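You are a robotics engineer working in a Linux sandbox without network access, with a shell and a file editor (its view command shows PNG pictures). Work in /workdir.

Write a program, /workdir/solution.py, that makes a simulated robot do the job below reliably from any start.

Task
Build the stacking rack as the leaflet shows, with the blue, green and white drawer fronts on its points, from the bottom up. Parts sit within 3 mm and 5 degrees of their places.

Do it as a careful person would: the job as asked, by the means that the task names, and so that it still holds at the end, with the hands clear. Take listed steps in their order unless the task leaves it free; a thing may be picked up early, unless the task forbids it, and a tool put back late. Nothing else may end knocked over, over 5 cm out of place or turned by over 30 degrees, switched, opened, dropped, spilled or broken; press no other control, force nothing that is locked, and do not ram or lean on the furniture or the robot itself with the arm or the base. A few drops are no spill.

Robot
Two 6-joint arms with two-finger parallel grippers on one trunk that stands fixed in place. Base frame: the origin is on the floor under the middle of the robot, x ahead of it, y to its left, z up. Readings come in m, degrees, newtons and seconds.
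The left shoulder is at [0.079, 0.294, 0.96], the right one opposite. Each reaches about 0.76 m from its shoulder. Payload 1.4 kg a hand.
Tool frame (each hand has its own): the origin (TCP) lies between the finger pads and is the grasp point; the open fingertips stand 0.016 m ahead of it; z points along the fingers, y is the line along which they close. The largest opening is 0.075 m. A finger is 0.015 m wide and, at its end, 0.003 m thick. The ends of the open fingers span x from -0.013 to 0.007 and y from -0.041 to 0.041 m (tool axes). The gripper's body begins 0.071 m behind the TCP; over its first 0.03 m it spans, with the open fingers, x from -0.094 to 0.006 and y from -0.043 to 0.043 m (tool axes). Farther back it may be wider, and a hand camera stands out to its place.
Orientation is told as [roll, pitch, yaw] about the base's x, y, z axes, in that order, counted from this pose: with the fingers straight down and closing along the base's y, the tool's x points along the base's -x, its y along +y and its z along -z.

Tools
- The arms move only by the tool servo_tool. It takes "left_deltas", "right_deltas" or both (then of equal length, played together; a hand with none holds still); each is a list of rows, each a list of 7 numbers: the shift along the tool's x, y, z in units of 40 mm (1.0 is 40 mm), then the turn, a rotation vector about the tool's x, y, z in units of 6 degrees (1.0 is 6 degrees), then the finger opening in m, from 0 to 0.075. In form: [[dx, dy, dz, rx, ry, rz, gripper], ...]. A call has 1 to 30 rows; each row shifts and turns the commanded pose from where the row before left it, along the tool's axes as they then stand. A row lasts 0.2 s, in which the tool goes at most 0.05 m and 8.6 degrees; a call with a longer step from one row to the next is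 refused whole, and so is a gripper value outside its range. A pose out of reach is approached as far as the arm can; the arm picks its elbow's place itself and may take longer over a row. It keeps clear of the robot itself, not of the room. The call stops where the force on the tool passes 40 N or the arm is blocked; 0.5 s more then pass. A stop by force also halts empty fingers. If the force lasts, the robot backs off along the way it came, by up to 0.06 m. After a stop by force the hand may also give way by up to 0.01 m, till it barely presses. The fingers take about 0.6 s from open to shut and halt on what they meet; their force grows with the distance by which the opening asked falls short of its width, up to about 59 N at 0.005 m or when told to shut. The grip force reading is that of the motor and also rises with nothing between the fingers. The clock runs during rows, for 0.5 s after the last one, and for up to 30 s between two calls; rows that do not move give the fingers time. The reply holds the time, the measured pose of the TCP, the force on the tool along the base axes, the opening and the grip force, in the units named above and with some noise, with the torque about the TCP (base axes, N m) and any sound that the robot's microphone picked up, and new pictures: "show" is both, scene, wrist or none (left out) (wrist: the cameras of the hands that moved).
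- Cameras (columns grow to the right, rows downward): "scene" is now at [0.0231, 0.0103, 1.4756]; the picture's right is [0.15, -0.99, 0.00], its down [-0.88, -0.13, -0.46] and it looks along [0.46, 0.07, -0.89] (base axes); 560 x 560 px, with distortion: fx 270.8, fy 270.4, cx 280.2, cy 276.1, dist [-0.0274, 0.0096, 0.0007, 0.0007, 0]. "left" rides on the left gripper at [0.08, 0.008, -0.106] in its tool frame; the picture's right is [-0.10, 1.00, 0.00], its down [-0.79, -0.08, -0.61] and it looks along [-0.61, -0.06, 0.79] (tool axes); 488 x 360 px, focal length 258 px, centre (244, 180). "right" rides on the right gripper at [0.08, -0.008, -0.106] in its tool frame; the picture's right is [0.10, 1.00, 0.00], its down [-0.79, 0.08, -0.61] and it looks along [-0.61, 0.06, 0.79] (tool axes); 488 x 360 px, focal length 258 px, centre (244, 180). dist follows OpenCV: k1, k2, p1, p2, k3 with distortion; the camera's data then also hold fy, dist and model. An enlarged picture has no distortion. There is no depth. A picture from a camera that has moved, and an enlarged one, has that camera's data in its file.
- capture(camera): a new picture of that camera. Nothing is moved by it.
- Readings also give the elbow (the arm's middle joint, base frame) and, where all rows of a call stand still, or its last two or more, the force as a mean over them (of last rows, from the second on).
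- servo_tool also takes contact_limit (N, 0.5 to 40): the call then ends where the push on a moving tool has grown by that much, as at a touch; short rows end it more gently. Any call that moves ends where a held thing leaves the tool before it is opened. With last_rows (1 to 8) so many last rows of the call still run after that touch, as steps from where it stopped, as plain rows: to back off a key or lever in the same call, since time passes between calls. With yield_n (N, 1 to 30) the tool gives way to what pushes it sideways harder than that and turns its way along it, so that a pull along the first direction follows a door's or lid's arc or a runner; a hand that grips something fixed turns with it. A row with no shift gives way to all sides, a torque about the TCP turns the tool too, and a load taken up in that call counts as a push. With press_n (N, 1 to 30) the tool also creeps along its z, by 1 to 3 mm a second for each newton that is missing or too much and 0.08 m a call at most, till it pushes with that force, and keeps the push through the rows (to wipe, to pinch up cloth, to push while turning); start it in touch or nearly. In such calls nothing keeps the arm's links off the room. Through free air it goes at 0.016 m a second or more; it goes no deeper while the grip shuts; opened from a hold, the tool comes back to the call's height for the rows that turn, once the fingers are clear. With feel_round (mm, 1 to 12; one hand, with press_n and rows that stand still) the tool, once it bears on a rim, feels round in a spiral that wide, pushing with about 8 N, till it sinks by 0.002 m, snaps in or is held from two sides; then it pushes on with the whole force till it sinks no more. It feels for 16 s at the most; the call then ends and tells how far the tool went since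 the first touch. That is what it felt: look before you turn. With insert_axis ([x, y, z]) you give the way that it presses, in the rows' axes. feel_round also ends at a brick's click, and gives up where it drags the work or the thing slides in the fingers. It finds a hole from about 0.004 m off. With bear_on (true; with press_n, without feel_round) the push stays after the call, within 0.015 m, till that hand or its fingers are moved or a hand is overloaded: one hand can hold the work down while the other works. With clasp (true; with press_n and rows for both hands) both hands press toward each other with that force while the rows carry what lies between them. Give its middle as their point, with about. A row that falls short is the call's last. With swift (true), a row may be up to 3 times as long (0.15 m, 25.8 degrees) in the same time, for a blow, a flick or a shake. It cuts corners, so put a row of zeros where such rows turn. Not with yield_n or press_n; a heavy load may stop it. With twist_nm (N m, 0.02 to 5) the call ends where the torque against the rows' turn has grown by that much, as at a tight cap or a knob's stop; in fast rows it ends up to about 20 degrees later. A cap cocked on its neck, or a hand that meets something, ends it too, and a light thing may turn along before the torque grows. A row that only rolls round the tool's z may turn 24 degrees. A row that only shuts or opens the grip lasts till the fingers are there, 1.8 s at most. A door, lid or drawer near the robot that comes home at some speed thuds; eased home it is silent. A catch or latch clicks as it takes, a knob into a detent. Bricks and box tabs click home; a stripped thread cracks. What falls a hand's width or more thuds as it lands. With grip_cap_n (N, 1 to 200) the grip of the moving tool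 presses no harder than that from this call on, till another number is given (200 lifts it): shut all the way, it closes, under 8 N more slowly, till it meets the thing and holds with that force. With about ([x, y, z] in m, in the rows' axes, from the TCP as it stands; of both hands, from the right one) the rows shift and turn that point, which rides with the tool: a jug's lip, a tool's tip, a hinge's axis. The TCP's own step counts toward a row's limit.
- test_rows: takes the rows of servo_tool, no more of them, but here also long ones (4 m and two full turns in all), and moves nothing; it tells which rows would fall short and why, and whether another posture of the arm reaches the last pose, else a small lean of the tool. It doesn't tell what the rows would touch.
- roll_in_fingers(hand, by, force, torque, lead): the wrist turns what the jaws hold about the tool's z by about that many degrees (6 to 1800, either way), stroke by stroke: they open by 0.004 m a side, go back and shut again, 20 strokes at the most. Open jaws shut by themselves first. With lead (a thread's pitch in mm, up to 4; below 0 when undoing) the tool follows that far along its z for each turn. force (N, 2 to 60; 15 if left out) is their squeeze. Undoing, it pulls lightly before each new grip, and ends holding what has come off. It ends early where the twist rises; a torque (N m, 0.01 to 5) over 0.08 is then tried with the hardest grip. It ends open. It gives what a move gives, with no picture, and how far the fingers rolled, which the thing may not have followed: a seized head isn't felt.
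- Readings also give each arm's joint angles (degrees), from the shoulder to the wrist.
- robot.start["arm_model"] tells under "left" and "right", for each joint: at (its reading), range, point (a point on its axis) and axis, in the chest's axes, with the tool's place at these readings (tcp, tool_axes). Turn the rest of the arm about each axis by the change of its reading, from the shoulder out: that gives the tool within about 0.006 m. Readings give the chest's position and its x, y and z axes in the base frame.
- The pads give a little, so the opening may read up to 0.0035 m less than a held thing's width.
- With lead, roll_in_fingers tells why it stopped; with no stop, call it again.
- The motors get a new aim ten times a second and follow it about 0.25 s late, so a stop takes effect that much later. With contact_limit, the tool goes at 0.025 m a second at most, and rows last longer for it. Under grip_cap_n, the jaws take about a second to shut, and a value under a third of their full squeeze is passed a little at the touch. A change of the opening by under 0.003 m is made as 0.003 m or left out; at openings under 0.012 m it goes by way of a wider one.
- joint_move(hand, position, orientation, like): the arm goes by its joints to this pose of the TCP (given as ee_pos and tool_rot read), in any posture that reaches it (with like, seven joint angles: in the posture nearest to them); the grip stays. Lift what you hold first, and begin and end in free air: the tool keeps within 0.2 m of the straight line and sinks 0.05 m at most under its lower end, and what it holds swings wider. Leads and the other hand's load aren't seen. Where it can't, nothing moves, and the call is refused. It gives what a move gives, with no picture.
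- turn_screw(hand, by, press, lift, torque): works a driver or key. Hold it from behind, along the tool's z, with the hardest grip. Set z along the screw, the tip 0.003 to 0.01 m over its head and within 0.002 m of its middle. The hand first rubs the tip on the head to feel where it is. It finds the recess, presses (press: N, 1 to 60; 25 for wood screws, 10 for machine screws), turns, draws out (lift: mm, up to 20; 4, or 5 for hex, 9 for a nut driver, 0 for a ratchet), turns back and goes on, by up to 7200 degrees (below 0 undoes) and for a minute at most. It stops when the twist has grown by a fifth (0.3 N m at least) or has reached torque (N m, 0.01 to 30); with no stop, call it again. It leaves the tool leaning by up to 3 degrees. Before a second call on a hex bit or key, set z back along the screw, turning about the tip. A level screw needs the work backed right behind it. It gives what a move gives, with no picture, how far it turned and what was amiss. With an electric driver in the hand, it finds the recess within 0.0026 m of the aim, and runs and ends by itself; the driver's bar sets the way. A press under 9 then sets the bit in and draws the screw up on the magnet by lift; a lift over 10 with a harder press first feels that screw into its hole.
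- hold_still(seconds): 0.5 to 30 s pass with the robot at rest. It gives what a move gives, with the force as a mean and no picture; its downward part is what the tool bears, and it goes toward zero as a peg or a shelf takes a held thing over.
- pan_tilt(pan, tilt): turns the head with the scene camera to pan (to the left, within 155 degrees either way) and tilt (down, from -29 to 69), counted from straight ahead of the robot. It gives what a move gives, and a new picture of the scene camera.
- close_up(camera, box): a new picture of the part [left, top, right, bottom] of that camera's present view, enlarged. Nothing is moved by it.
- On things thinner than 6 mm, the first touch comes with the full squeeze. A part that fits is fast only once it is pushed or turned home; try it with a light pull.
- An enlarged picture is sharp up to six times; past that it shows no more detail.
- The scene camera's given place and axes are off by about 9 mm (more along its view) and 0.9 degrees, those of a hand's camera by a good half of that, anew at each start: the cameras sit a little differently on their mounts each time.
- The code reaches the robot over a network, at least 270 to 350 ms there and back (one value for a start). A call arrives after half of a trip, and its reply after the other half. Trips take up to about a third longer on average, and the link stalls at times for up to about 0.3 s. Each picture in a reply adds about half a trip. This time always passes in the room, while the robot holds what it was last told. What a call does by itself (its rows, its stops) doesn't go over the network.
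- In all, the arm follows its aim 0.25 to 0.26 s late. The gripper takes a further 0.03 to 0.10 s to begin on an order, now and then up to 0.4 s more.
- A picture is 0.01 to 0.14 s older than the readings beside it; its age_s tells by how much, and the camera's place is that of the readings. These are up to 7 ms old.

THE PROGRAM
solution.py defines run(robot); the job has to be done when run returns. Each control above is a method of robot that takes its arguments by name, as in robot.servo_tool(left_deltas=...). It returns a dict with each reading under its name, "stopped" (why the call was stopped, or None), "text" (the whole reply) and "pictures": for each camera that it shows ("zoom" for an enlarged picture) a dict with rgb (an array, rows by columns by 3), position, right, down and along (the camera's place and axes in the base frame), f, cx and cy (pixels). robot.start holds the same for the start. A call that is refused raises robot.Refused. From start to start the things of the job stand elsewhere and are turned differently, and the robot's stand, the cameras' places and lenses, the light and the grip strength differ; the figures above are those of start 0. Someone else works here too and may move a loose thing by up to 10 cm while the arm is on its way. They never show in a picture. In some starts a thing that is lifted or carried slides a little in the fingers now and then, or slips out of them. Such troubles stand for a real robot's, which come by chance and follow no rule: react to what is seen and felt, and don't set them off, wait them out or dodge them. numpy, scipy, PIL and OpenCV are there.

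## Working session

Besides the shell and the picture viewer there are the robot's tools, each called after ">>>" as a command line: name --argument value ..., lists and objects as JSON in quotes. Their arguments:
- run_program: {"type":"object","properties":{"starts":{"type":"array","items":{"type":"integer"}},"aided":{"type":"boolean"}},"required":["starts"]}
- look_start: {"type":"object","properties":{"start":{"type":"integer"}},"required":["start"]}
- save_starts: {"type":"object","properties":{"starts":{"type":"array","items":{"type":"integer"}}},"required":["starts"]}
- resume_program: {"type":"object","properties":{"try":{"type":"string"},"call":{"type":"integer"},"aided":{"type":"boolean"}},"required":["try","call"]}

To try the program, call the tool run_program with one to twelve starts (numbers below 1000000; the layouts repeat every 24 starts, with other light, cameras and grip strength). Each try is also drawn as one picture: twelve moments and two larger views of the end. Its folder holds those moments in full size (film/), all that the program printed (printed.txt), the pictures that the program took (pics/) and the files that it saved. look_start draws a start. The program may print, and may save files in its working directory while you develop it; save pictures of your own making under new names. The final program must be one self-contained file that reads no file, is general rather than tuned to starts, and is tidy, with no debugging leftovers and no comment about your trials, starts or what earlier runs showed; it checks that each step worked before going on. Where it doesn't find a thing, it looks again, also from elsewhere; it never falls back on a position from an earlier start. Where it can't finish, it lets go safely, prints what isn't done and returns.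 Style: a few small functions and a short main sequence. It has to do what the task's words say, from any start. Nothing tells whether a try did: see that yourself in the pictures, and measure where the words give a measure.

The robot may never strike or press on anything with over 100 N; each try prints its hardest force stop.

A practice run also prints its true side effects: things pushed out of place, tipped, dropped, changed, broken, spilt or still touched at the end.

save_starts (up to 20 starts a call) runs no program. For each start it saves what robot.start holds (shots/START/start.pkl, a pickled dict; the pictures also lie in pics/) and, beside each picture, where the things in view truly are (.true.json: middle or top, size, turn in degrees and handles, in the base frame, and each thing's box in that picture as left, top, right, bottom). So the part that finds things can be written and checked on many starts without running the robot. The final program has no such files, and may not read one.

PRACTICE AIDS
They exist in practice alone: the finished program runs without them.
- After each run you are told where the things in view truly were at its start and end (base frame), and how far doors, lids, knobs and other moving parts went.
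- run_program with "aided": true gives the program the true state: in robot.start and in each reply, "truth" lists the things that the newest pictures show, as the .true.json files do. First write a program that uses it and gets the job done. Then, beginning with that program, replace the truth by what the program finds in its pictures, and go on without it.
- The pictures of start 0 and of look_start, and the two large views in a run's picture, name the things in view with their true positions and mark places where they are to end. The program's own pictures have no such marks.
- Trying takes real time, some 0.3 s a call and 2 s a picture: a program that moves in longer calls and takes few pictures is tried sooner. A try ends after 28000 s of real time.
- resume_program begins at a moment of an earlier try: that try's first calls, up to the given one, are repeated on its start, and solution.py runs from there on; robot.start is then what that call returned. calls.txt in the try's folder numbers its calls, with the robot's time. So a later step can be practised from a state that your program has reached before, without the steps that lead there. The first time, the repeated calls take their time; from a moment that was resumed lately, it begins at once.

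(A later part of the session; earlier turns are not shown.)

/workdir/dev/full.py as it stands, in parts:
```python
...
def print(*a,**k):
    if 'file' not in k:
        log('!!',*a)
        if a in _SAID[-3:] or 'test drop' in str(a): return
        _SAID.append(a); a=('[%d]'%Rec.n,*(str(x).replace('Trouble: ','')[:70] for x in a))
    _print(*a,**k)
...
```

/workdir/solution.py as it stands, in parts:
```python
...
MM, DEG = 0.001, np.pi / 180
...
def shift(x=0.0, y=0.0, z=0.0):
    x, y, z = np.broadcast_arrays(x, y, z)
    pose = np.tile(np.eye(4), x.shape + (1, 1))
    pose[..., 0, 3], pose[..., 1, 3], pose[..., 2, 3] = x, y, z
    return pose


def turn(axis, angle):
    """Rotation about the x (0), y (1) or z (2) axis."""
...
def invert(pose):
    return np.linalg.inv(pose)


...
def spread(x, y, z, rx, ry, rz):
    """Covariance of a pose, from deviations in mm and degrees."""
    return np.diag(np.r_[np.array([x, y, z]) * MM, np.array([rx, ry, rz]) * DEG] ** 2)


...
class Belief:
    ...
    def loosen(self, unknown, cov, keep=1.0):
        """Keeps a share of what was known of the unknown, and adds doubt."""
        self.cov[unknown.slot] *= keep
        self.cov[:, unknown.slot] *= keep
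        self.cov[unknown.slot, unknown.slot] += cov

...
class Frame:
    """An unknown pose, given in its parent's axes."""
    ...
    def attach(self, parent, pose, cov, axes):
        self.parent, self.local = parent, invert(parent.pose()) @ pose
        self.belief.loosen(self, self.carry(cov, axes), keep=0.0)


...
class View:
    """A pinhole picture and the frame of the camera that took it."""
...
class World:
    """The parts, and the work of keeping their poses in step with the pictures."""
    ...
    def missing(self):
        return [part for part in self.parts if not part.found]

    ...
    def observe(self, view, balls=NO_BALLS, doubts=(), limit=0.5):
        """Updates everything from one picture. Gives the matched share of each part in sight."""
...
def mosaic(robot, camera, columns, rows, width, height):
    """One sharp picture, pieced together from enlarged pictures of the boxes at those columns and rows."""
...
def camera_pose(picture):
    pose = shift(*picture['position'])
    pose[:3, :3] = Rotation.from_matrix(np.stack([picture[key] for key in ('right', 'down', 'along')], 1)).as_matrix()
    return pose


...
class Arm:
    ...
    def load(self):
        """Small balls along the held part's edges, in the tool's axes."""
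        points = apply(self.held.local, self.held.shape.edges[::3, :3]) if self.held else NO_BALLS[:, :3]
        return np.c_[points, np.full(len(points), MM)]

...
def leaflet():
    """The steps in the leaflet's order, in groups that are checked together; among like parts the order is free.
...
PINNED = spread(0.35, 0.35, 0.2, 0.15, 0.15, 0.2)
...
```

>>> run_program --starts '[512,513,514,515,516,517,18,19,20,21,22,23]'

```text
start 512: the program ran to its end; ended at 1641 s after 674 calls; force stops 0; side effects: none; picture: runs/065_start512/film.png
truly, at the start (base frame, m): rack base middle [0.738, 0.089, 0.764], turned -3.0 degrees; pointed rail middle [0.402, -0.417, 0.751], turned 78.0 degrees; pointed rail middle [0.387, -0.118, 0.751], turned 0.0 degrees; blue slab front middle [0.472, 0.465, 0.761], turned -90.0 degrees; rack post middle [0.333, -0.243, 0.785], turned -114.0 degrees; rack post middle [0.337, -0.162, 0.785], turned -97.0 degrees; rack post middle [0.439, -0.24, 0.785], turned -88.0 degrees; rack post middle [0.498, -0.203, 0.785], turned -71.0 degrees; pointed rail middle [0.487, -0.082, 0.751], turned 7.0 degrees; pointed rail middle [0.523, 0.143, 0.751], turned 173.0 degrees; green slab front middle [0.598, 0.482, 0.761], turned 100.0 degrees; rack post middle [0.373, -0.321, 0.785], turned -86.0 degrees; rack post middle [0.296, -0.289, 0.785], turned -90.0 degrees; rack post middle [0.539, -0.195, 0.785], turned -85.0 degrees; rack post middle [0.544, -0.351, 0.785], turned -76.0 degrees; pointed rail middle [0.785, -0.159, 0.751], turned 49.0 degrees
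truly, at the end (base frame, m): rack base middle [0.47, 0.207, 0.764], turned 20.0 degrees; pointed rail middle [0.551, 0.235, 0.919], turned 20.0 degrees; pointed rail middle [0.551, 0.235, 0.845], turned 20.0 degrees; blue slab front middle [0.469, 0.207, 0.803], turned -160.0 degrees; rack post middle [0.529, 0.296, 0.817], turned 45.0 degrees; rack post middle [0.529, 0.295, 0.891], turned -159.0 degrees; rack post middle [0.411, 0.118, 0.817], turned 11.0 degrees; pointed rail middle [0.39, 0.178, 0.771], turned 20.0 degrees; pointed rail middle [0.551, 0.235, 0.771], turned -161.0 degrees; green slab front middle [0.471, 0.207, 0.877], turned 20.0 degrees; rack post middle [0.572, 0.175, 0.891], turned 145.0 degrees; rack post middle [0.368, 0.239, 0.891], turned -73.0 degrees; rack post middle [0.411, 0.119, 0.891], turned -16.0 degrees; rack post middle [0.368, 0.239, 0.817], turned -9.0 degrees; pointed rail middle [0.39, 0.179, 0.919], turned -160.0 degrees; pointed rail middle [0.39, 0.178, 0.845], turned -160.0 degrees
Trouble: the left arm fell short: stopped in row 5 (left hand): the held thing left the tool; the commanded pose is now the measured one.
The rack is built.

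start 513: the program ran to its end; ended at 1313 s after 526 calls; force stops 0; side effects: none; picture: runs/065_start513/film.png
truly, at the start (base frame, m): rack base middle [0.519, 0.113, 0.764], turned -81.0 degrees; pointed rail middle [0.3, -0.081, 0.751], turned 3.0 degrees; pointed rail middle [0.365, -0.046, 0.751], turned 8.0 degrees; blue slab front middle [0.465, 0.417, 0.761], turned -91.0 degrees; rack post middle [0.371, -0.256, 0.785], turned -119.0 degrees; rack post middle [0.415, -0.236, 0.785], turned -79.0 degrees; rack post middle [0.5, -0.143, 0.785], turned -86.0 degrees; rack post middle [0.63, -0.194, 0.785], turned -80.0 degrees; pointed rail middle [0.43, -0.117, 0.751], turned -4.0 degrees; pointed rail middle [0.759, 0.069, 0.751], turned 142.0 degrees; green slab front middle [0.614, 0.417, 0.761], turned -106.0 degrees; rack post middle [0.317, -0.244, 0.785], turned -127.0 degrees; rack post middle [0.469, -0.23, 0.785], turned -114.0 degrees; rack post middle [0.543, -0.226, 0.785], turned -74.0 degrees; rack post middle [0.513, -0.291, 0.785], turned -91.0 degrees; pointed rail middle [0.63, -0.096, 0.751], turned 89.0 degrees
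truly, at the end (base frame, m): rack base middle [0.468, 0.127, 0.764], turned -53.0 degrees; pointed rail middle [0.52, 0.06, 0.771], turned 127.0 degrees; pointed rail middle [0.416, 0.195, 0.771], turned 127.0 degrees; blue slab front middle [0.468, 0.126, 0.803], turned -52.0 degrees; rack post middle [0.57, 0.098, 0.891], turned -22.0 degrees; rack post middle [0.469, 0.021, 0.891], turned 4.0 degrees; rack post middle [0.365, 0.157, 0.891], turned -57.0 degrees; pointed rail middle [0.416, 0.195, 0.845], turned 127.0 degrees; pointed rail middle [0.417, 0.196, 0.919], turned 127.0 degrees; green slab front middle [0.469, 0.127, 0.877], turned -53.0 degrees; rack post middle [0.365, 0.156, 0.817], turned -58.0 degrees; rack post middle [0.469, 0.021, 0.817], turned -48.0 degrees; pointed rail middle [0.52, 0.059, 0.845], turned 127.0 degrees; pointed rail middle [0.52, 0.059, 0.919], turned 127.0 degrees; white slab front middle [0.468, 0.128, 0.951], turned -53.0 degrees; tie bar middle [0.417, 0.089, 0.926], turned 127.0 degrees
Trouble: the tie is not where it was expected.
The rack is built.

start 514: the program ran to its end; ended at 1314 s after 530 calls; force stops 0; side effects: none; picture: runs/065_start514/film.png
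truly, at the start (base frame, m): rack base middle [0.508, 0.174, 0.764], turned -85.0 degrees; pointed rail middle [0.307, -0.048, 0.751], turned 179.0 degrees; pointed rail middle [0.484, -0.426, 0.751], turned -102.0 degrees; blue slab front middle [0.477, 0.497, 0.761], turned -87.0 degrees; rack post middle [0.322, -0.236, 0.785], turned -106.0 degrees; rack post middle [0.393, -0.145, 0.785], turned -54.0 degrees; rack post middle [0.57, -0.193, 0.785], turned -92.0 degrees; rack post middle [0.491, -0.236, 0.785], turned -102.0 degrees; pointed rail middle [0.442, -0.11, 0.751], turned 0.0 degrees; pointed rail middle [0.777, -0.149, 0.751], turned -158.0 degrees; green slab front middle [0.595, 0.493, 0.761], turned -90.0 degrees; rack post middle [0.324, -0.294, 0.785], turned -84.0 degrees; rack post middle [0.517, -0.189, 0.785], turned -73.0 degrees; rack post middle [0.436, -0.268, 0.785], turned -88.0 degrees; rack post middle [0.628, -0.205, 0.785], turned -103.0 degrees; pointed rail middle [0.534, -0.057, 0.751], turned -150.0 degrees
truly, at the end (base frame, m): rack base middle [0.459, 0.208, 0.764], turned -58.0 degrees; pointed rail middle [0.504, 0.136, 0.771], turned -58.0 degrees; pointed rail middle [0.415, 0.281, 0.845], turned -58.0 degrees; blue slab front middle [0.46, 0.207, 0.803], turned -58.0 degrees; rack post middle [0.558, 0.169, 0.891], turned -25.0 degrees; rack post middle [0.45, 0.102, 0.817], turned -119.0 degrees; pointed rail middle [0.505, 0.136, 0.845], turned 122.0 degrees; pointed rail middle [0.504, 0.136, 0.919], turned -58.0 degrees; green slab front middle [0.46, 0.207, 0.877], turned -59.0 degrees; rack post middle [0.36, 0.247, 0.817], turned 19.0 degrees; rack post middle [0.45, 0.103, 0.891], turned -116.0 degrees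; rack post middle [0.36, 0.247, 0.891], turned -57.0 degrees; pointed rail middle [0.415, 0.281, 0.771], turned -58.0 degrees; pointed rail middle [0.415, 0.28, 0.919], turned -58.0 degrees; white slab front middle [0.459, 0.209, 0.951], turned -58.0 degrees; tie bar middle [0.514, 0.242, 0.926], turned -58.0 degrees
The rack is built.

start 515: the program ran to its end; ended at 1218 s after 460 calls; force stops 0; side effects: none; picture: runs/065_start515/film.png
truly, at the start (base frame, m): rack base middle [0.494, 0.189, 0.764], turned 119.0 degrees; pointed rail middle [0.273, -0.015, 0.751], turned -171.0 degrees; pointed rail middle [0.334, -0.06, 0.751], turned 0.0 degrees; blue slab front middle [0.425, 0.543, 0.761], turned -88.0 degrees; rack post middle [0.266, -0.181, 0.785], turned -59.0 degrees; rack post middle [0.377, -0.084, 0.785], turned -83.0 degrees; rack post middle [0.441, -0.101, 0.785], turned -119.0 degrees; rack post middle [0.454, -0.211, 0.785], turned -110.0 degrees; pointed rail middle [0.576, -0.077, 0.751], turned 64.0 degrees; pointed rail middle [0.44, -0.364, 0.751], turned 117.0 degrees; green slab front middle [0.558, 0.475, 0.761], turned -81.0 degrees; rack post middle [0.266, -0.124, 0.785], turned -91.0 degrees; rack post middle [0.358, -0.257, 0.785], turned -68.0 degrees; rack post middle [0.538, -0.19, 0.785], turned -74.0 degrees; rack post middle [0.512, -0.247, 0.785], turned -62.0 degrees; pointed rail middle [0.662, -0.22, 0.751], turned -23.0 degrees
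truly, at the end (base frame, m): rack base middle [0.494, 0.189, 0.764], turned 119.0 degrees; pointed rail middle [0.535, 0.115, 0.771], turned -61.0 degrees; pointed rail middle [0.535, 0.114, 0.845], turned 119.0 degrees; blue slab front middle [0.493, 0.19, 0.803], turned -61.0 degrees; rack post middle [0.397, 0.234, 0.817], turned -43.0 degrees; pointed rail middle [0.453, 0.264, 0.771], turned 119.0 degrees; pointed rail middle [0.535, 0.115, 0.919], turned 119.0 degrees; green slab front middle [0.494, 0.19, 0.877], turned -61.0 degrees; rack post middle [0.479, 0.084, 0.817], turned -118.0 degrees; rack post middle [0.591, 0.146, 0.891], turned 38.0 degrees; rack post middle [0.479, 0.084, 0.891], turned -90.0 degrees; rack post middle [0.397, 0.234, 0.891], turned -33.0 degrees; pointed rail middle [0.453, 0.264, 0.919], turned -61.0 degrees; pointed rail middle [0.453, 0.264, 0.845], turned -62.0 degrees; white slab front middle [0.494, 0.19, 0.951], turned 119.0 degrees; tie bar middle [0.438, 0.159, 0.926], turned -61.0 degrees
The rack is built.

start 516: the program ran to its end; ended at 1247 s after 541 calls; force stops 0; side effects: none; picture: runs/065_start516/film.png
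truly, at the start (base frame, m): rack base middle [0.563, 0.286, 0.764], turned -113.0 degrees; pointed rail middle [0.323, -0.028, 0.751], turned -8.0 degrees; pointed rail middle [0.394, -0.049, 0.751], turned -5.0 degrees; blue slab front middle [0.49, 0.604, 0.761], turned -94.0 degrees; rack post middle [0.295, -0.158, 0.785], turned -73.0 degrees; rack post middle [0.429, -0.163, 0.785], turned -88.0 degrees; rack post middle [0.601, -0.109, 0.785], turned -76.0 degrees; rack post middle [0.498, -0.132, 0.785], turned -120.0 degrees; pointed rail middle [0.448, 0.01, 0.751], turned 2.0 degrees; pointed rail middle [0.523, 0.003, 0.751], turned -19.0 degrees; green slab front middle [0.625, 0.603, 0.761], turned -96.0 degrees; rack post middle [0.37, -0.18, 0.785], turned -83.0 degrees; rack post middle [0.417, -0.213, 0.785], turned -83.0 degrees; rack post middle [0.496, -0.177, 0.785], turned -76.0 degrees; rack post middle [0.643, -0.236, 0.785], turned -67.0 degrees; pointed rail middle [0.671, 0.031, 0.751], turned -75.0 degrees
truly, at the end (base frame, m): rack base middle [0.497, 0.314, 0.764], turned -151.0 degrees; pointed rail middle [0.571, 0.356, 0.771], turned 29.0 degrees; pointed rail middle [0.424, 0.272, 0.771], turned 29.0 degrees; blue slab front middle [0.497, 0.315, 0.803], turned -150.0 degrees; rack post middle [0.455, 0.216, 0.817], turned -90.0 degrees; rack post middle [0.455, 0.217, 0.891], turned -27.0 degrees; rack post middle [0.392, 0.328, 0.817], turned 31.0 degrees; pointed rail middle [0.572, 0.356, 0.845], turned 29.0 degrees; pointed rail middle [0.424, 0.272, 0.845], turned 29.0 degrees; green slab front middle [0.497, 0.313, 0.877], turned -150.0 degrees; rack post middle [0.54, 0.412, 0.817], turned 68.0 degrees; rack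 post middle [0.603, 0.3, 0.891], turned -67.0 degrees; rack post middle [0.54, 0.411, 0.891], turned 43.0 degrees; rack post middle [0.392, 0.328, 0.891], turned 101.0 degrees; pointed rail middle [0.572, 0.356, 0.919], turned -151.0 degrees; pointed rail middle [0.424, 0.272, 0.919], turned 30.0 degrees
The rack is built.

start 517: the program ran to its end; ended at 1138 s after 466 calls; force stops 0; side effects: none; picture: runs/065_start517/film.png
truly, at the start (base frame, m): rack base middle [0.509, 0.285, 0.764], turned -95.0 degrees; pointed rail middle [0.304, -0.015, 0.751], turned -8.0 degrees; pointed rail middle [0.439, 0.036, 0.751], turned -12.0 degrees; blue slab front middle [0.474, 0.578, 0.761], turned -90.0 degrees; rack post middle [0.311, -0.146, 0.785], turned -122.0 degrees; rack post middle [0.444, -0.08, 0.785], turned -89.0 degrees; rack post middle [0.456, -0.139, 0.785], turned -96.0 degrees; rack post middle [0.619, -0.142, 0.785], turned -58.0 degrees; pointed rail middle [0.681, -0.064, 0.751], turned 86.0 degrees; pointed rail middle [0.523, -0.01, 0.751], turned -5.0 degrees; green slab front middle [0.615, 0.605, 0.761], turned -81.0 degrees; rack post middle [0.352, -0.211, 0.785], turned -105.0 degrees; rack post middle [0.539, -0.156, 0.785], turned -106.0 degrees; rack post middle [0.438, -0.208, 0.785], turned -123.0 degrees; rack post middle [0.533, -0.21, 0.785], turned -109.0 degrees; pointed rail middle [0.754, 0.16, 0.751], turned -62.0 degrees
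truly, at the end (base frame, m): rack base middle [0.422, 0.253, 0.764], turned -142.0 degrees; pointed rail middle [0.489, 0.306, 0.771], turned 38.0 degrees; pointed rail middle [0.356, 0.201, 0.771], turned 38.0 degrees; blue slab front middle [0.421, 0.254, 0.803], turned -142.0 degrees; rack post middle [0.45, 0.356, 0.817], turned 66.0 degrees; rack post middle [0.394, 0.15, 0.817], turned -98.0 degrees; rack post middle [0.316, 0.251, 0.891], turned 6.0 degrees; pointed rail middle [0.355, 0.201, 0.919], turned 38.0 degrees; pointed rail middle [0.489, 0.306, 0.845], turned 38.0 degrees; green slab front middle [0.422, 0.255, 0.877], turned -142.0 degrees; rack post middle [0.316, 0.251, 0.817], turned -94.0 degrees; rack post middle [0.45, 0.356, 0.891], turned 24.0 degrees; rack post middle [0.529, 0.255, 0.891], turned -129.0 degrees; rack post middle [0.394, 0.15, 0.891], turned -116.0 degrees; pointed rail middle [0.355, 0.201, 0.845], turned -142.0 degrees; pointed rail middle [0.489, 0.305, 0.919], turned 38.0 degrees
The rack is built.

start 18: the program ran to its end; ended at 1310 s after 520 calls; force stops 0; side effects: none; picture: runs/065_start18/film.png
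truly, at the start (base frame, m): rack base middle [0.49, 0.214, 0.764], turned 106.0 degrees; pointed rail middle [0.285, -0.005, 0.751], turned -177.0 degrees; pointed rail middle [0.344, -0.093, 0.751], turned 4.0 degrees; blue slab front middle [0.444, 0.551, 0.761], turned -88.0 degrees; rack post middle [0.273, -0.184, 0.785], turned -74.0 degrees; rack post middle [0.4, -0.17, 0.785], turned -91.0 degrees; rack post middle [0.396, -0.128, 0.785], turned -123.0 degrees; rack post middle [0.515, -0.203, 0.785], turned -113.0 degrees; pointed rail middle [0.39, -0.398, 0.751], turned -51.0 degrees; pointed rail middle [0.46, -0.022, 0.751], turned -96.0 degrees; green slab front middle [0.577, 0.529, 0.761], turned 79.0 degrees; rack post middle [0.408, -0.304, 0.785], turned -71.0 degrees; rack post middle [0.252, -0.131, 0.785], turned -83.0 degrees; rack post middle [0.444, -0.144, 0.785], turned -104.0 degrees; rack post middle [0.409, -0.25, 0.785], turned -77.0 degrees; pointed rail middle [0.668, -0.213, 0.751], turned 146.0 degrees
truly, at the end (base frame, m): rack base middle [0.487, 0.182, 0.764], turned 122.0 degrees; pointed rail middle [0.443, 0.254, 0.771], turned -58.0 degrees; pointed rail middle [0.532, 0.11, 0.845], turned 122.0 degrees; blue slab front middle [0.487, 0.181, 0.803], turned -58.0 degrees; rack post middle [0.478, 0.076, 0.817], turned -132.0 degrees; rack post middle [0.388, 0.221, 0.817], turned -146.0 degrees; rack post middle [0.478, 0.076, 0.891], turned -65.0 degrees; pointed rail middle [0.443, 0.255, 0.845], turned -58.0 degrees; pointed rail middle [0.532, 0.11, 0.771], turned -58.0 degrees; green slab front middle [0.487, 0.181, 0.877], turned 121.0 degrees; rack post middle [0.388, 0.221, 0.891], turned 67.0 degrees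; rack post middle [0.587, 0.143, 0.891], turned -26.0 degrees; pointed rail middle [0.532, 0.11, 0.919], turned 122.0 degrees; pointed rail middle [0.442, 0.254, 0.919], turned -58.0 degrees; white slab front middle [0.487, 0.181, 0.951], turned -58.0 degrees; tie bar middle [0.433, 0.148, 0.926], turned -58.0 degrees
The rack is built.

start 19: the program ran to its end; ended at 1345 s after 540 calls; force stops 0; side effects: none; picture: runs/065_start19/film.png
truly, at the start (base frame, m): rack base middle [0.482, 0.246, 0.764], turned -85.0 degrees; pointed rail middle [0.346, -0.001, 0.751], turned -153.0 degrees; pointed rail middle [0.732, 0.057, 0.751], turned -155.0 degrees; blue slab front middle [0.455, 0.533, 0.761], turned -107.0 degrees; rack post middle [0.297, -0.162, 0.785], turned -65.0 degrees; rack post middle [0.363, -0.16, 0.785], turned -76.0 degrees; rack post middle [0.48, -0.119, 0.785], turned -69.0 degrees; rack post middle [0.657, -0.112, 0.785], turned -76.0 degrees; pointed rail middle [0.433, 0.007, 0.751], turned 5.0 degrees; pointed rail middle [0.498, 0.001, 0.751], turned -4.0 degrees; green slab front middle [0.607, 0.511, 0.761], turned -91.0 degrees; rack post middle [0.385, -0.248, 0.785], turned -69.0 degrees; rack post middle [0.439, -0.224, 0.785], turned -57.0 degrees; rack post middle [0.425, -0.158, 0.785], turned -97.0 degrees; rack post middle [0.647, -0.203, 0.785], turned -74.0 degrees; pointed rail middle [0.554, -0.02, 0.751], turned -3.0 degrees
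truly, at the end (base frame, m): rack base middle [0.441, 0.251, 0.764], turned -62.0 degrees; pointed rail middle [0.481, 0.175, 0.771], turned -62.0 degrees; pointed rail middle [0.402, 0.327, 0.919], turned -62.0 degrees; blue slab front middle [0.441, 0.251, 0.803], turned -62.0 degrees; rack post middle [0.424, 0.146, 0.817], turned -74.0 degrees; rack post middle [0.345, 0.296, 0.891], turned -20.0 degrees; pointed rail middle [0.402, 0.326, 0.771], turned 118.0 degrees; pointed rail middle [0.481, 0.175, 0.845], turned 118.0 degrees; green slab front middle [0.44, 0.251, 0.877], turned -62.0 degrees; rack post middle [0.537, 0.205, 0.891], turned 22.0 degrees; rack post middle [0.458, 0.356, 0.891], turned 29.0 degrees; rack post middle [0.345, 0.296, 0.817], turned -26.0 degrees; rack post middle [0.424, 0.146, 0.891], turned -63.0 degrees; pointed rail middle [0.402, 0.326, 0.845], turned 118.0 degrees; pointed rail middle [0.481, 0.176, 0.919], turned 117.0 degrees; white slab front middle [0.44, 0.251, 0.951], turned -62.0 degrees
The rack is built.

start 20: the program ran to its end; ended at 1341 s after 554 calls; force stops 0; side effects: none; picture: runs/065_start20/film.png
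truly, at the start (base frame, m): rack base middle [0.542, 0.187, 0.764], turned -87.0 degrees; pointed rail middle [0.336, -0.024, 0.751], turned 176.0 degrees; pointed rail middle [0.434, -0.027, 0.751], turned -1.0 degrees; blue slab front middle [0.521, 0.564, 0.761], turned -86.0 degrees; rack post middle [0.403, -0.192, 0.785], turned -100.0 degrees; rack post middle [0.448, -0.207, 0.785], turned -68.0 degrees; rack post middle [0.549, -0.21, 0.785], turned -73.0 degrees; rack post middle [0.604, -0.189, 0.785], turned -106.0 degrees; pointed rail middle [0.481, -0.035, 0.751], turned -3.0 degrees; pointed rail middle [0.734, -0.198, 0.751], turned 162.0 degrees; green slab front middle [0.666, 0.479, 0.761], turned -87.0 degrees; rack post middle [0.356, -0.15, 0.785], turned -121.0 degrees; rack post middle [0.387, -0.239, 0.785], turned -69.0 degrees; rack post middle [0.544, -0.259, 0.785], turned -120.0 degrees; rack post middle [0.595, -0.256, 0.785], turned -101.0 degrees; pointed rail middle [0.598, -0.087, 0.751], turned 48.0 degrees
truly, at the end (base frame, m): rack base middle [0.465, 0.255, 0.764], turned -42.0 degrees; pointed rail middle [0.529, 0.198, 0.771], turned -42.0 degrees; pointed rail middle [0.529, 0.198, 0.845], turned 138.0 degrees; blue slab front middle [0.466, 0.254, 0.803], turned -42.0 degrees; rack post middle [0.486, 0.15, 0.817], turned -156.0 degrees; rack post middle [0.571, 0.246, 0.891], turned 37.0 degrees; rack post middle [0.486, 0.15, 0.891], turned -50.0 degrees; rack post middle [0.359, 0.263, 0.891], turned -57.0 degrees; pointed rail middle [0.402, 0.311, 0.771], turned 138.0 degrees; pointed rail middle [0.528, 0.198, 0.919], turned 138.0 degrees; green slab front middle [0.466, 0.255, 0.877], turned -42.0 degrees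; rack post middle [0.359, 0.263, 0.817], turned -103.0 degrees; pointed rail middle [0.402, 0.311, 0.845], turned 138.0 degrees; pointed rail middle [0.401, 0.311, 0.919], turned -42.0 degrees; white slab front middle [0.464, 0.255, 0.951], turned -43.0 degrees; tie bar middle [0.508, 0.302, 0.926], turned 138.0 degrees
The rack is built.

start 21: the program ran to its end; ended at 1354 s after 551 calls; force stops 0; side effects: none; picture: runs/065_start21/film.png
truly, at the start (base frame, m): rack base middle [0.534, 0.175, 0.764], turned -89.0 degrees; pointed rail middle [0.381, -0.019, 0.751], turned -12.0 degrees; pointed rail middle [0.71, 0.124, 0.751], turned 155.0 degrees; blue slab front middle [0.518, 0.527, 0.761], turned -91.0 degrees; rack post middle [0.343, -0.186, 0.785], turned -93.0 degrees; rack post middle [0.42, -0.155, 0.785], turned -106.0 degrees; rack post middle [0.512, -0.211, 0.785], turned -79.0 degrees; rack post middle [0.715, -0.1, 0.785], turned -107.0 degrees; pointed rail middle [0.502, -0.091, 0.751], turned -4.0 degrees; pointed rail middle [0.558, -0.078, 0.751], turned 3.0 degrees; green slab front middle [0.667, 0.513, 0.761], turned -81.0 degrees; rack post middle [0.419, -0.29, 0.785], turned -74.0 degrees; rack post middle [0.582, -0.214, 0.785], turned -85.0 degrees; rack post middle [0.478, -0.259, 0.785], turned -64.0 degrees; rack post middle [0.526, -0.292, 0.785], turned -115.0 degrees; pointed rail middle [0.651, -0.07, 0.751], turned -2.0 degrees
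truly, at the end (base frame, m): rack base middle [0.466, 0.19, 0.764], turned -52.0 degrees; pointed rail middle [0.519, 0.123, 0.771], turned 128.0 degrees; pointed rail middle [0.414, 0.258, 0.919], turned 128.0 degrees; blue slab front middle [0.468, 0.19, 0.803], turned -52.0 degrees; rack post middle [0.364, 0.217, 0.817], turned 4.0 degrees; rack post middle [0.364, 0.218, 0.891], turned -96.0 degrees; pointed rail middle [0.414, 0.257, 0.771], turned 128.0 degrees; pointed rail middle [0.52, 0.124, 0.845], turned -52.0 degrees; green slab front middle [0.465, 0.19, 0.877], turned -52.0 degrees; rack post middle [0.569, 0.163, 0.891], turned 27.0 degrees; rack post middle [0.469, 0.084, 0.891], turned 5.0 degrees; rack post middle [0.469, 0.084, 0.817], turned -43.0 degrees; pointed rail middle [0.519, 0.124, 0.919], turned -52.0 degrees; pointed rail middle [0.414, 0.257, 0.845], turned -52.0 degrees; white slab front middle [0.467, 0.192, 0.951], turned -53.0 degrees; tie bar middle [0.517, 0.23, 0.926], turned 128.0 degrees
The rack is built.

start 22: the program ran to its end; ended at 1274 s after 537 calls; force stops 0; side effects: none; picture: runs/065_start22/film.png
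truly, at the start (base frame, m): rack base middle [0.515, 0.247, 0.764], turned -80.0 degrees; pointed rail middle [0.468, -0.344, 0.751], turned 120.0 degrees; pointed rail middle [0.382, -0.01, 0.751], turned 2.0 degrees; blue slab front middle [0.47, 0.556, 0.761], turned -91.0 degrees; rack post middle [0.335, -0.077, 0.785], turned -103.0 degrees; rack post middle [0.427, -0.129, 0.785], turned -112.0 degrees; rack post middle [0.513, -0.153, 0.785], turned -117.0 degrees; rack post middle [0.577, -0.133, 0.785], turned -81.0 degrees; pointed rail middle [0.449, 0.012, 0.751], turned -8.0 degrees; pointed rail middle [0.708, 0.187, 0.751], turned -137.0 degrees; green slab front middle [0.605, 0.527, 0.761], turned -103.0 degrees; rack post middle [0.314, -0.137, 0.785], turned -77.0 degrees; rack post middle [0.358, -0.223, 0.785], turned -97.0 degrees; rack post middle [0.379, -0.124, 0.785], turned -89.0 degrees; rack post middle [0.58, -0.202, 0.785], turned -65.0 degrees; pointed rail middle [0.54, -0.024, 0.751], turned -180.0 degrees
truly, at the end (base frame, m): rack base middle [0.424, 0.286, 0.764], turned -34.0 degrees; pointed rail middle [0.495, 0.238, 0.919], turned 146.0 degrees; pointed rail middle [0.495, 0.238, 0.845], turned 146.0 degrees; blue slab front middle [0.425, 0.286, 0.803], turned -34.0 degrees; rack post middle [0.318, 0.281, 0.817], turned -157.0 degrees; rack post middle [0.318, 0.281, 0.891], turned -20.0 degrees; pointed rail middle [0.354, 0.334, 0.771], turned 146.0 degrees; pointed rail middle [0.495, 0.239, 0.771], turned -34.0 degrees; green slab front middle [0.424, 0.285, 0.877], turned -34.0 degrees; rack post middle [0.459, 0.185, 0.817], turned -123.0 degrees; rack post middle [0.531, 0.292, 0.891], turned 20.0 degrees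; rack post middle [0.459, 0.185, 0.891], turned -29.0 degrees; pointed rail middle [0.354, 0.334, 0.845], turned -34.0 degrees; pointed rail middle [0.353, 0.335, 0.919], turned 146.0 degrees; white slab front middle [0.424, 0.287, 0.951], turned -34.0 degrees; tie bar middle [0.388, 0.233, 0.926], turned -34.0 degrees
Trouble: the right arm fell short: stopped in row 3 (right hand): the held thing left the tool; the commanded pose is now the measured one.
Trouble: the right arm fell short: stopped in row 8 (right hand): the held thing left the tool; the commanded pose is now the measured one.
Trouble: the left arm fell short: stopped in row 6 (left hand): the held thing left the tool; the commanded pose is now the measured one.
The rack is built.

start 23: the program ran to its end; ended at 1210 s after 490 calls; force stops 0; side effects: none; picture: runs/065_start23/film.png
truly, at the start (base frame, m): rack base middle [0.489, 0.245, 0.764], turned -161.0 degrees; pointed rail middle [0.255, 0.002, 0.751], turned 11.0 degrees; pointed rail middle [0.328, 0.002, 0.751], turned -3.0 degrees; blue slab front middle [0.425, 0.545, 0.761], turned 80.0 degrees; rack post middle [0.305, -0.158, 0.785], turned -89.0 degrees; rack post middle [0.256, -0.145, 0.785], turned -62.0 degrees; rack post middle [0.423, -0.151, 0.785], turned -85.0 degrees; rack post middle [0.577, -0.167, 0.785], turned -109.0 degrees; pointed rail middle [0.474, 0.009, 0.751], turned -152.0 degrees; pointed rail middle [0.707, 0.033, 0.751], turned 165.0 degrees; green slab front middle [0.584, 0.625, 0.761], turned 80.0 degrees; rack post middle [0.323, -0.202, 0.785], turned -103.0 degrees; rack post middle [0.248, -0.208, 0.785], turned -67.0 degrees; rack post middle [0.449, -0.193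, 0.785], turned -94.0 degrees; rack post middle [0.46, -0.109, 0.785], turned -84.0 degrees; pointed rail middle [0.546, -0.314, 0.751], turned 84.0 degrees
truly, at the end (base frame, m): rack base middle [0.488, 0.245, 0.764], turned -161.0 degrees; pointed rail middle [0.569, 0.273, 0.771], turned 19.0 degrees; pointed rail middle [0.408, 0.218, 0.771], turned 19.0 degrees; blue slab front middle [0.488, 0.245, 0.803], turned 19.0 degrees; rack post middle [0.549, 0.333, 0.817], turned 67.0 degrees; rack post middle [0.429, 0.158, 0.817], turned -59.0 degrees; rack post middle [0.549, 0.333, 0.891], turned 40.0 degrees; rack post middle [0.428, 0.158, 0.891], turned -104.0 degrees; pointed rail middle [0.569, 0.273, 0.845], turned -161.0 degrees; pointed rail middle [0.408, 0.218, 0.919], turned -161.0 degrees; green slab front middle [0.488, 0.247, 0.877], turned 19.0 degrees; rack post middle [0.388, 0.278, 0.817], turned 52.0 degrees; rack post middle [0.387, 0.278, 0.891], turned 31.0 degrees; rack post middle [0.59, 0.212, 0.891], turned -82.0 degrees; pointed rail middle [0.569, 0.273, 0.919], turned 19.0 degrees; pointed rail middle [0.408, 0.218, 0.845], turned 19.0 degrees
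Trouble: the rail is not where it was expected.
The rack is built.
```

```bash
cd /workdir/dev; cat fin.py; python3 fin.py '065*'; ls ../runs/065_start512; ls ../runs/065_start512/pics | tail -16; for s in 512 513 22 23; do echo == $s; cat ../runs/065_start$s/printed.txt; done
```

```text
"""fin.py GLOB: the finished rack in each run's last head close-ups"""
import sys,glob,json,numpy as np,cv2
from PIL import Image,ImageDraw
tiles=[]
for d in sorted(glob.glob('/workdir/runs/'+sys.argv[1]),key=lambda d:int(d.split('start')[-1])):
    fs=sorted(glob.glob(d+'/pics/*_zoom.json'),key=lambda f:int(f.split('/')[-1].split('_')[0]))[-6:]
    W,H=1100,900; out=np.zeros((H,W,3),np.uint8)
    u,v=np.meshgrid(np.arange(W),np.arange(H)); rays=None
    for f in fs:
        c=json.load(open(f)); im=np.array(Image.open(f[:-4]+'png').convert('RGB'))
        c=c.get('camera',c) if isinstance(c.get('camera'),dict) else c
        R=np.array([c['right'],c['down'],c['along']]); p=np.array(c['position'])
        if rays is None:
            a=np.array([.5,.26,.85])-p; a/=np.linalg.norm(a); r=np.cross(a,[0,0,1]); r/=np.linalg.norm(r); dn=np.cross(a,r)
            rays=a+((u-W/2)/1200)[...,None]*r+((v-H/2)/1200)[...,None]*dn
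        q=rays@R.T; x=(q[...,0]/q[...,2]*c['f']+c['cx']).astype(np.float32); y=(q[...,1]/q[...,2]*c['f']+c['cy']).astype(np.float32)
        ok=(x>=0)&(y>=0)&(x<im.shape[1]-1)&(y<im.shape[0]-1); out[ok]=cv2.remap(im,x,y,cv2.INTER_LINEAR)[ok]
    f=out.astype(float); red=(f[...,0]>1.75*f[...,1])&(f[...,0]>1.9*f[...,2])&(f[...,0]>110)
    red=cv2.morphologyEx(red.astype(np.uint8),cv2.MORPH_OPEN,np.ones((7,7)))
    cy,cx=(np.median(np.argwhere(red),0).astype(int) if red.sum()>200 else (H//2,W//2))
    t=Image.fromarray(out).crop((cx-260,cy-190,cx+260,cy+310)).resize((390,375),Image.LANCZOS); ImageDraw.Draw(t).text((4,4),d.split('/')[-1],fill=(255,255,0)); tiles.append(t)
n=min(4,len(tiles)); M=Image.new('RGB',(390*n,375*((len(tiles)+n-1)//n)))
for i,t in enumerate(tiles): M.paste(t,(390*(i%n),375*(i//n)))
M.save('/workdir/v/a.png')
calls.txt
film
film.png
pics
printed.txt
solution.py
726_left.json
726_left.png
729_left.json
729_left.png
731_zoom.json
731_zoom.png
732_zoom.json
732_zoom.png
733_zoom.json
733_zoom.png
734_zoom.json
734_zoom.png
735_zoom.json
735_zoom.png
736_zoom.json
736_zoom.png
== 512
Trouble: the left arm fell short: stopped in row 5 (left hand): the held thing left the tool; the commanded pose is now the measured one.
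The rack is built.
== 513
Trouble: the tie is not where it was expected.
The rack is built.
== 22
Trouble: the right arm fell short: stopped in row 3 (right hand): the held thing left the tool; the commanded pose is now the measured one.
Trouble: the right arm fell short: stopped in row 8 (right hand): the held thing left the tool; the commanded pose is now the measured one.
Trouble: the left arm fell short: stopped in row 6 (left hand): the held thing left the tool; the commanded pose is now the measured one.
The rack is built.
== 23
Trouble: the rail is not where it was expected.
The rack is built.
```

View /workdir/v/a.png

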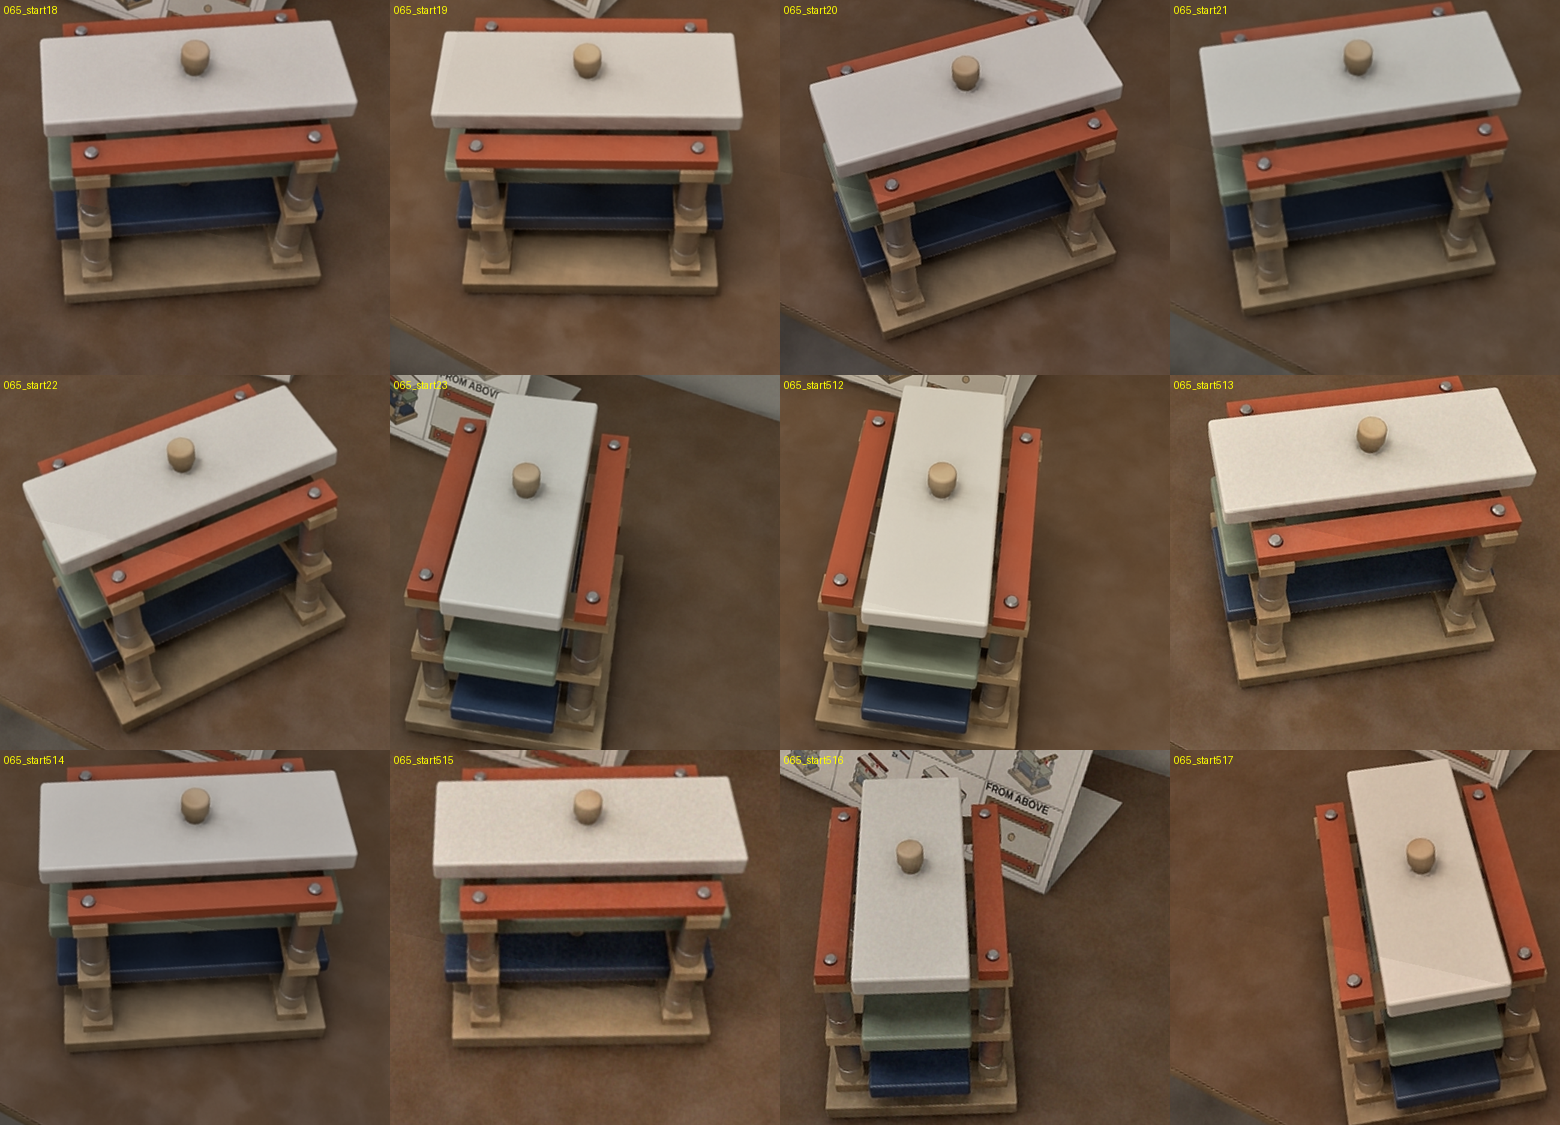

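```bash
cd /workdir/dev; cat > meas.py <<'EOF'
"""meas.py: fronts' and ties' offsets from their seats, from the last head close-ups of batch 065"""
import sys,glob,json,numpy as np
from PIL import Image
sys.path.insert(0,'/workdir')
import solution as S
from solution import *
BASE={512:(.47,.207,20),513:(.468,.127,-53),514:(.459,.208,-58),515:(.494,.189,119),516:(.497,.314,-151),517:(.422,.253,-142),
18:(.487,.182,122),19:(.441,.251,-62),20:(.465,.255,-42),21:(.466,.19,-52),22:(.424,.286,-34),23:(.488,.245,-161)}
WHITE={513:(.468,.128),514:(.459,.209),515:(.494,.19),18:(.487,.181),19:(.44,.251),20:(.464,.255),21:(.467,.192),22:(.424,.287)}
class Fake:
    def __init__(s,fs): s.fs=iter(fs)
    def close_up(s,**k):
        f=next(s.fs); c=json.load(open(f)); c=c.get('camera',c) if isinstance(c.get('camera'),dict) else c
        c=dict(c,rgb=np.array(Image.open(f[:-4]+'png').convert('RGB')))
        return {'pictures':{'zoom':c}}
for st,(x,y,h) in BASE.items():
    d=f'/workdir/runs/065_start{st}'
    fs=sorted(glob.glob(d+'/pics/*_zoom.json'),key=lambda f:int(f.split('/')[-1].split('_')[0]))[-6:]
    pic=mosaic(Fake(fs),'scene',(0,185,370),(90,275),190,190)
    w=World(); w.table.local=shift(z=.745-.0); w.belief.loosen(w.table,spread(0,0,.5,0,0,0),0)
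    w.table.local=shift(z=.745)
    head=Frame(w.belief,None,camera_pose(pic),spread(9,9,15,1,1,1)); view=View(pic,head)
    pose=shift(x,y,.745)@turn(2,h*DEG); w.base.attach(w.table,pose,spread(.5,.5,.1,.05,.05,.4),pose); w.base.found=True
    steps=list(dict.fromkeys(s for g in leaflet() for s in g))
    for s in steps:
        p=next(p for p in w.missing() if p.name==s.name); p.found=True; p.step=s; s.part=p
        p.attach(w.base,pose@s.seat,PINNED if s.kind!='front' else spread(1,1,.1,.05,.05,.5),pose@s.seat)
    w.observe(view,limit=2)
    for s in steps:
        if s.kind=='front': w.belief.loosen(s.part,spread(3,3,.3,.1,.1,3))
        if s.kind=='tie': w.belief.loosen(s.part,spread(1,1,2,1,1,1))
    sh=w.observe(view,limit=2)
    out=f'{st:4d}'
    for s in steps:
        if s.kind in('front','tie'):
            o=(s.part.pose()-w.base.pose()@s.seat)[:3,3]/MM; a=np.degrees(np.arcsin((invert(s.seat)@s.part.local)[1,0]))
            out+=f' | {s.name[:2]} {o[0]:4.1f} {o[1]:4.1f} {o[2]:4.1f} {a:4.1f}d {sh.get(s.part,0):.2f}'
    if st in WHITE: out+=f'  true white {1000*(WHITE[st][0]-x):.0f} {1000*(WHITE[st][1]-y):.0f}'
    print(out)
EOF
python3 meas.py; for s in 512 22; do echo == $s; grep -n -i -E "left the tool|thud|joint_move" ../runs/065_start$s/calls.txt | cut -c1-220; done; head -3 ../runs/065_start22/calls.txt | cut -c1-200; rm -rf /workdir/__pycache__
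```

```text
 512 | bl -1.1  0.5 -0.0  0.1d 0.95 | gr  0.6 -0.2  0.0  0.5d 0.96 | wh  0.8 -0.1  0.0  1.1d 0.98 | ti  0.6  0.4 -0.7 -0.3d 0.82 | ti  0.2 -0.6 -0.4 -0.2d 0.95
 513 | bl -1.6  0.2 -0.0  0.2d 0.94 | gr  1.3 -0.6 -0.0  0.1d 0.99 | wh  1.0  0.1 -0.0 -0.3d 1.00 | ti  1.0  0.2 -0.8  0.1d 0.89 | ti -0.5 -0.5 -0.2 -0.2d 0.95  true white 0 1
 514 | bl -0.3 -1.4 -0.1  0.0d 0.92 | gr  0.2 -0.9  0.1 -0.3d 0.96 | wh  0.1  0.8  0.0 -0.1d 0.99 | ti  0.4  0.5 -0.4  0.0d 0.87 | ti -0.6 -0.1 -0.1 -0.2d 0.96  true white 0 1
 515 | bl -1.4 -0.3 -0.1 -0.6d 0.89 | gr  0.2  0.6 -0.1  0.0d 0.93 | wh  0.9  0.8  0.1 -0.1d 0.99 | ti -0.9 -0.4 -0.0 -0.1d 0.94 | ti  0.6  0.3 -0.2 -0.0d 0.90  true white 0 1
 516 | bl -0.5  0.8 -0.1  0.4d 0.97 | gr -0.6 -1.0  0.0  0.1d 0.92 | wh  0.1  1.6 -0.0  0.4d 0.96 | ti  0.3 -0.2 -0.0 -0.1d 0.90 | ti  0.4  0.2 -0.3 -0.5d 0.88
 517 | bl -2.3  2.6 -0.0  1.3d 0.84 | gr -0.2  1.5 -0.0 -0.2d 0.93 | wh  0.8  0.1 -0.0  0.5d 0.99 | ti  0.3  0.1 -0.9 -0.1d 0.89 | ti  0.0  0.2 -0.3  0.0d 0.95
  18 | bl -0.5 -1.0 -0.0  0.4d 0.87 | gr -0.1 -0.5 -0.0 -0.3d 0.94 | wh  0.1 -0.4  0.1 -0.1d 0.99 | ti -1.1 -0.3 -0.2 -0.2d 0.93 | ti  0.4  0.3 -0.5 -0.0d 0.87  true white 0 -1
  19 | bl  0.2  0.9 -0.2  0.2d 0.88 | gr -0.3  0.6  0.1  0.1d 0.95 | wh -0.6  0.7  0.1  0.0d 0.98 | ti  0.5  0.5 -0.9 -0.1d 0.87 | ti  0.2 -0.1  0.2  0.1d 0.95  true white -1 0
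  20 | bl -1.5  0.8 -0.0 -0.2d 0.89 | gr  0.3  0.1  0.0  0.1d 0.98 | wh  0.1  1.1  0.0 -0.8d 0.99 | ti  0.9  0.2 -0.5 -0.1d 0.90 | ti -0.4 -0.4  0.0 -0.5d 0.98  true white -1 0
  21 | bl  0.1 -0.8  0.0  0.1d 0.90 | gr -1.4 -0.5 -0.0  0.1d 0.96 | wh  1.1  1.6  0.1 -0.8d 0.99 | ti  0.5  0.5 -0.5 -0.1d 0.88 | ti -0.6 -0.3 -0.1 -0.3d 0.97  true white 1 2
  22 | bl -1.1  0.1 -0.0 -0.2d 0.91 | gr  0.0 -1.4 -0.0 -0.1d 0.99 | wh  0.1  1.4 -0.0 -0.2d 0.99 | ti  0.8  0.4 -0.8 -0.1d 0.89 | ti -0.3 -0.3 -0.2  0.1d 0.94  true white 0 1
  23 | bl  0.4 -1.7 -0.0 -0.5d 0.93 | gr -0.2  0.8  0.1 -0.3d 0.94 | wh  0.8  1.0 -0.1 -0.1d 0.97 | ti  0.5 -0.8 -0.3 -0.1d 0.94 | ti  0.5 -0.0 -0.7  0.1d 0.88
== 512
354:354 815.2 s joint_move
== 22
404:404 976.1 s joint_move
422:422 1018.7 s joint_move
467:467 1124.4 s joint_move
1 1.3 s pan_tilt
2 6.3 s servo_tool
3 11.3 s servo_tool
```

```bash
cd /workdir/dev; cat > slips.py <<'EOF'
import glob
from PIL import Image,ImageDraw
rows=[]
for st,call in ((512,354),(22,404),(22,422),(22,467)):
    d=f'/workdir/runs/065_start{st}'
    print(st,call,[l.strip() for l in open(d+'/calls.txt')][call-3:call+12])
    fs=sorted(glob.glob(d+'/pics/*.png'),key=lambda f:int(f.split('/')[-1].split('_')[0]))
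    print([f.split('/')[-1] for f in fs if call-8<int(f.split('/')[-1].split('_')[0])<call+70])
EOF
python3 slips.py
```

```text
512 354 ['352 812.1 s servo_tool', '353 814.2 s servo_tool', '354 815.2 s joint_move', '355 816.7 s servo_tool', '356 819.1 s servo_tool', '357 826.1 s servo_tool', '358 830.6 s servo_tool', '359 831.0 s close_up', '360 831.5 s close_up', '361 831.9 s close_up', '362 832.4 s close_up', '363 832.9 s close_up', '364 833.4 s close_up', '365 850.3 s servo_tool', '366 851.3 s servo_tool']
['347_right.png', '351_right.png', '354_right.png', '355_right.png', '356_right.png', '357_right.png', '358_right.png', '361_right.png', '364_zoom.png', '365_zoom.png', '366_zoom.png', '367_zoom.png', '368_zoom.png', '369_zoom.png', '372_left.png', '373_left.png', '378_left.png', '380_left.png', '381_left.png', '382_left.png', '385_left.png', '387_zoom.png', '388_zoom.png', '389_zoom.png', '390_zoom.png', '391_zoom.png', '392_zoom.png', '396_left.png', '397_left.png', '398_left.png', '402_left.png', '409_zoom.png', '410_zoom.png', '411_zoom.png', '412_zoom.png', '413_zoom.png', '414_zoom.png', '417_right.png', '418_right.png', '419_right.png', '423_right.png']
22 404 ['402 973.5 s servo_tool', '403 975.1 s servo_tool', '404 976.1 s joint_move', '405 977.6 s servo_tool', '406 980.0 s servo_tool', '407 987.1 s servo_tool', '408 989.1 s servo_tool', '409 989.6 s close_up', '410 990.1 s close_up', '411 990.6 s close_up', '412 991.1 s close_up', '413 991.6 s close_up', '414 992.1 s close_up', '415 1004.5 s servo_tool', '416 1007.1 s servo_tool']
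['397_left.png', '400_left.png', '404_right.png', '405_right.png', '409_right.png', '411_right.png', '412_right.png', '414_right.png', '415_right.png', '416_right.png', '419_right.png', '422_zoom.png', '423_zoom.png', '424_zoom.png', '425_zoom.png', '426_zoom.png', '427_zoom.png', '429_right.png', '430_right.png', '435_right.png', '437_right.png', '438_right.png', '439_right.png', '440_right.png', '441_right.png', '444_right.png', '446_right.png', '447_right.png', '448_right.png', '453_right.png', '461_zoom.png', '462_zoom.png', '463_zoom.png', '464_zoom.png', '465_zoom.png', '466_zoom.png', '469_right.png', '470_right.png']
22 422 ['420 1015.0 s servo_tool', '421 1017.7 s servo_tool', '422 1018.7 s joint_move', '423 1020.2 s servo_tool', '424 1022.7 s servo_tool', '425 1029.5 s servo_tool', '426 1031.8 s servo_tool', '427 1032.1 s close_up', '428 1032.6 s close_up', '429 1033.1 s close_up', '430 1033.6 s close_up', '431 1034.1 s close_up', '432 1034.6 s close_up', '433 1047.0 s servo_tool', '434 1049.5 s servo_tool']
['415_right.png', '416_right.png', '419_right.png', '422_zoom.png', '423_zoom.png', '424_zoom.png', '425_zoom.png', '426_zoom.png', '427_zoom.png', '429_right.png', '430_right.png', '435_right.png', '437_right.png', '438_right.png', '439_right.png', '440_right.png', '441_right.png', '444_right.png', '446_right.png', '447_right.png', '448_right.png', '453_right.png', '461_zoom.png', '462_zoom.png', '463_zoom.png', '464_zoom.png', '465_zoom.png', '466_zoom.png', '469_right.png', '470_right.png', '480_zoom.png', '481_zoom.png', '482_zoom.png', '483_zoom.png', '484_zoom.png', '485_zoom.png', '488_right.png', '489_right.png']
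22 467 ['465 1120.6 s servo_tool', '466 1123.3 s servo_tool', '467 1124.4 s joint_move', '468 1125.8 s servo_tool', '469 1128.3 s servo_tool', '470 1132.3 s servo_tool', '471 1132.7 s close_up', '472 1133.2 s close_up', '473 1133.7 s close_up', '474 1134.1 s close_up', '475 1134.6 s close_up', '476 1135.1 s close_up', '477 1143.4 s servo_tool', '478 1144.5 s servo_tool', '479 1147.6 s servo_tool']
['461_zoom.png', '462_zoom.png', '463_zoom.png', '464_zoom.png', '465_zoom.png', '466_zoom.png', '469_right.png', '470_right.png', '480_zoom.png', '481_zoom.png', '482_zoom.png', '483_zoom.png', '484_zoom.png', '485_zoom.png', '488_right.png', '489_right.png', '493_right.png', '495_right.png', '496_right.png', '497_right.png', '498_right.png', '499_right.png', '503_right.png', '506_zoom.png', '507_zoom.png', '508_zoom.png', '509_zoom.png', '510_zoom.png', '511_zoom.png', '513_left.png', '514_left.png', '515_left.png', '519_left.png', '525_zoom.png', '526_zoom.png', '527_zoom.png', '528_zoom.png', '529_zoom.png', '530_zoom.png', '533_left.png', '534_left.png']
```

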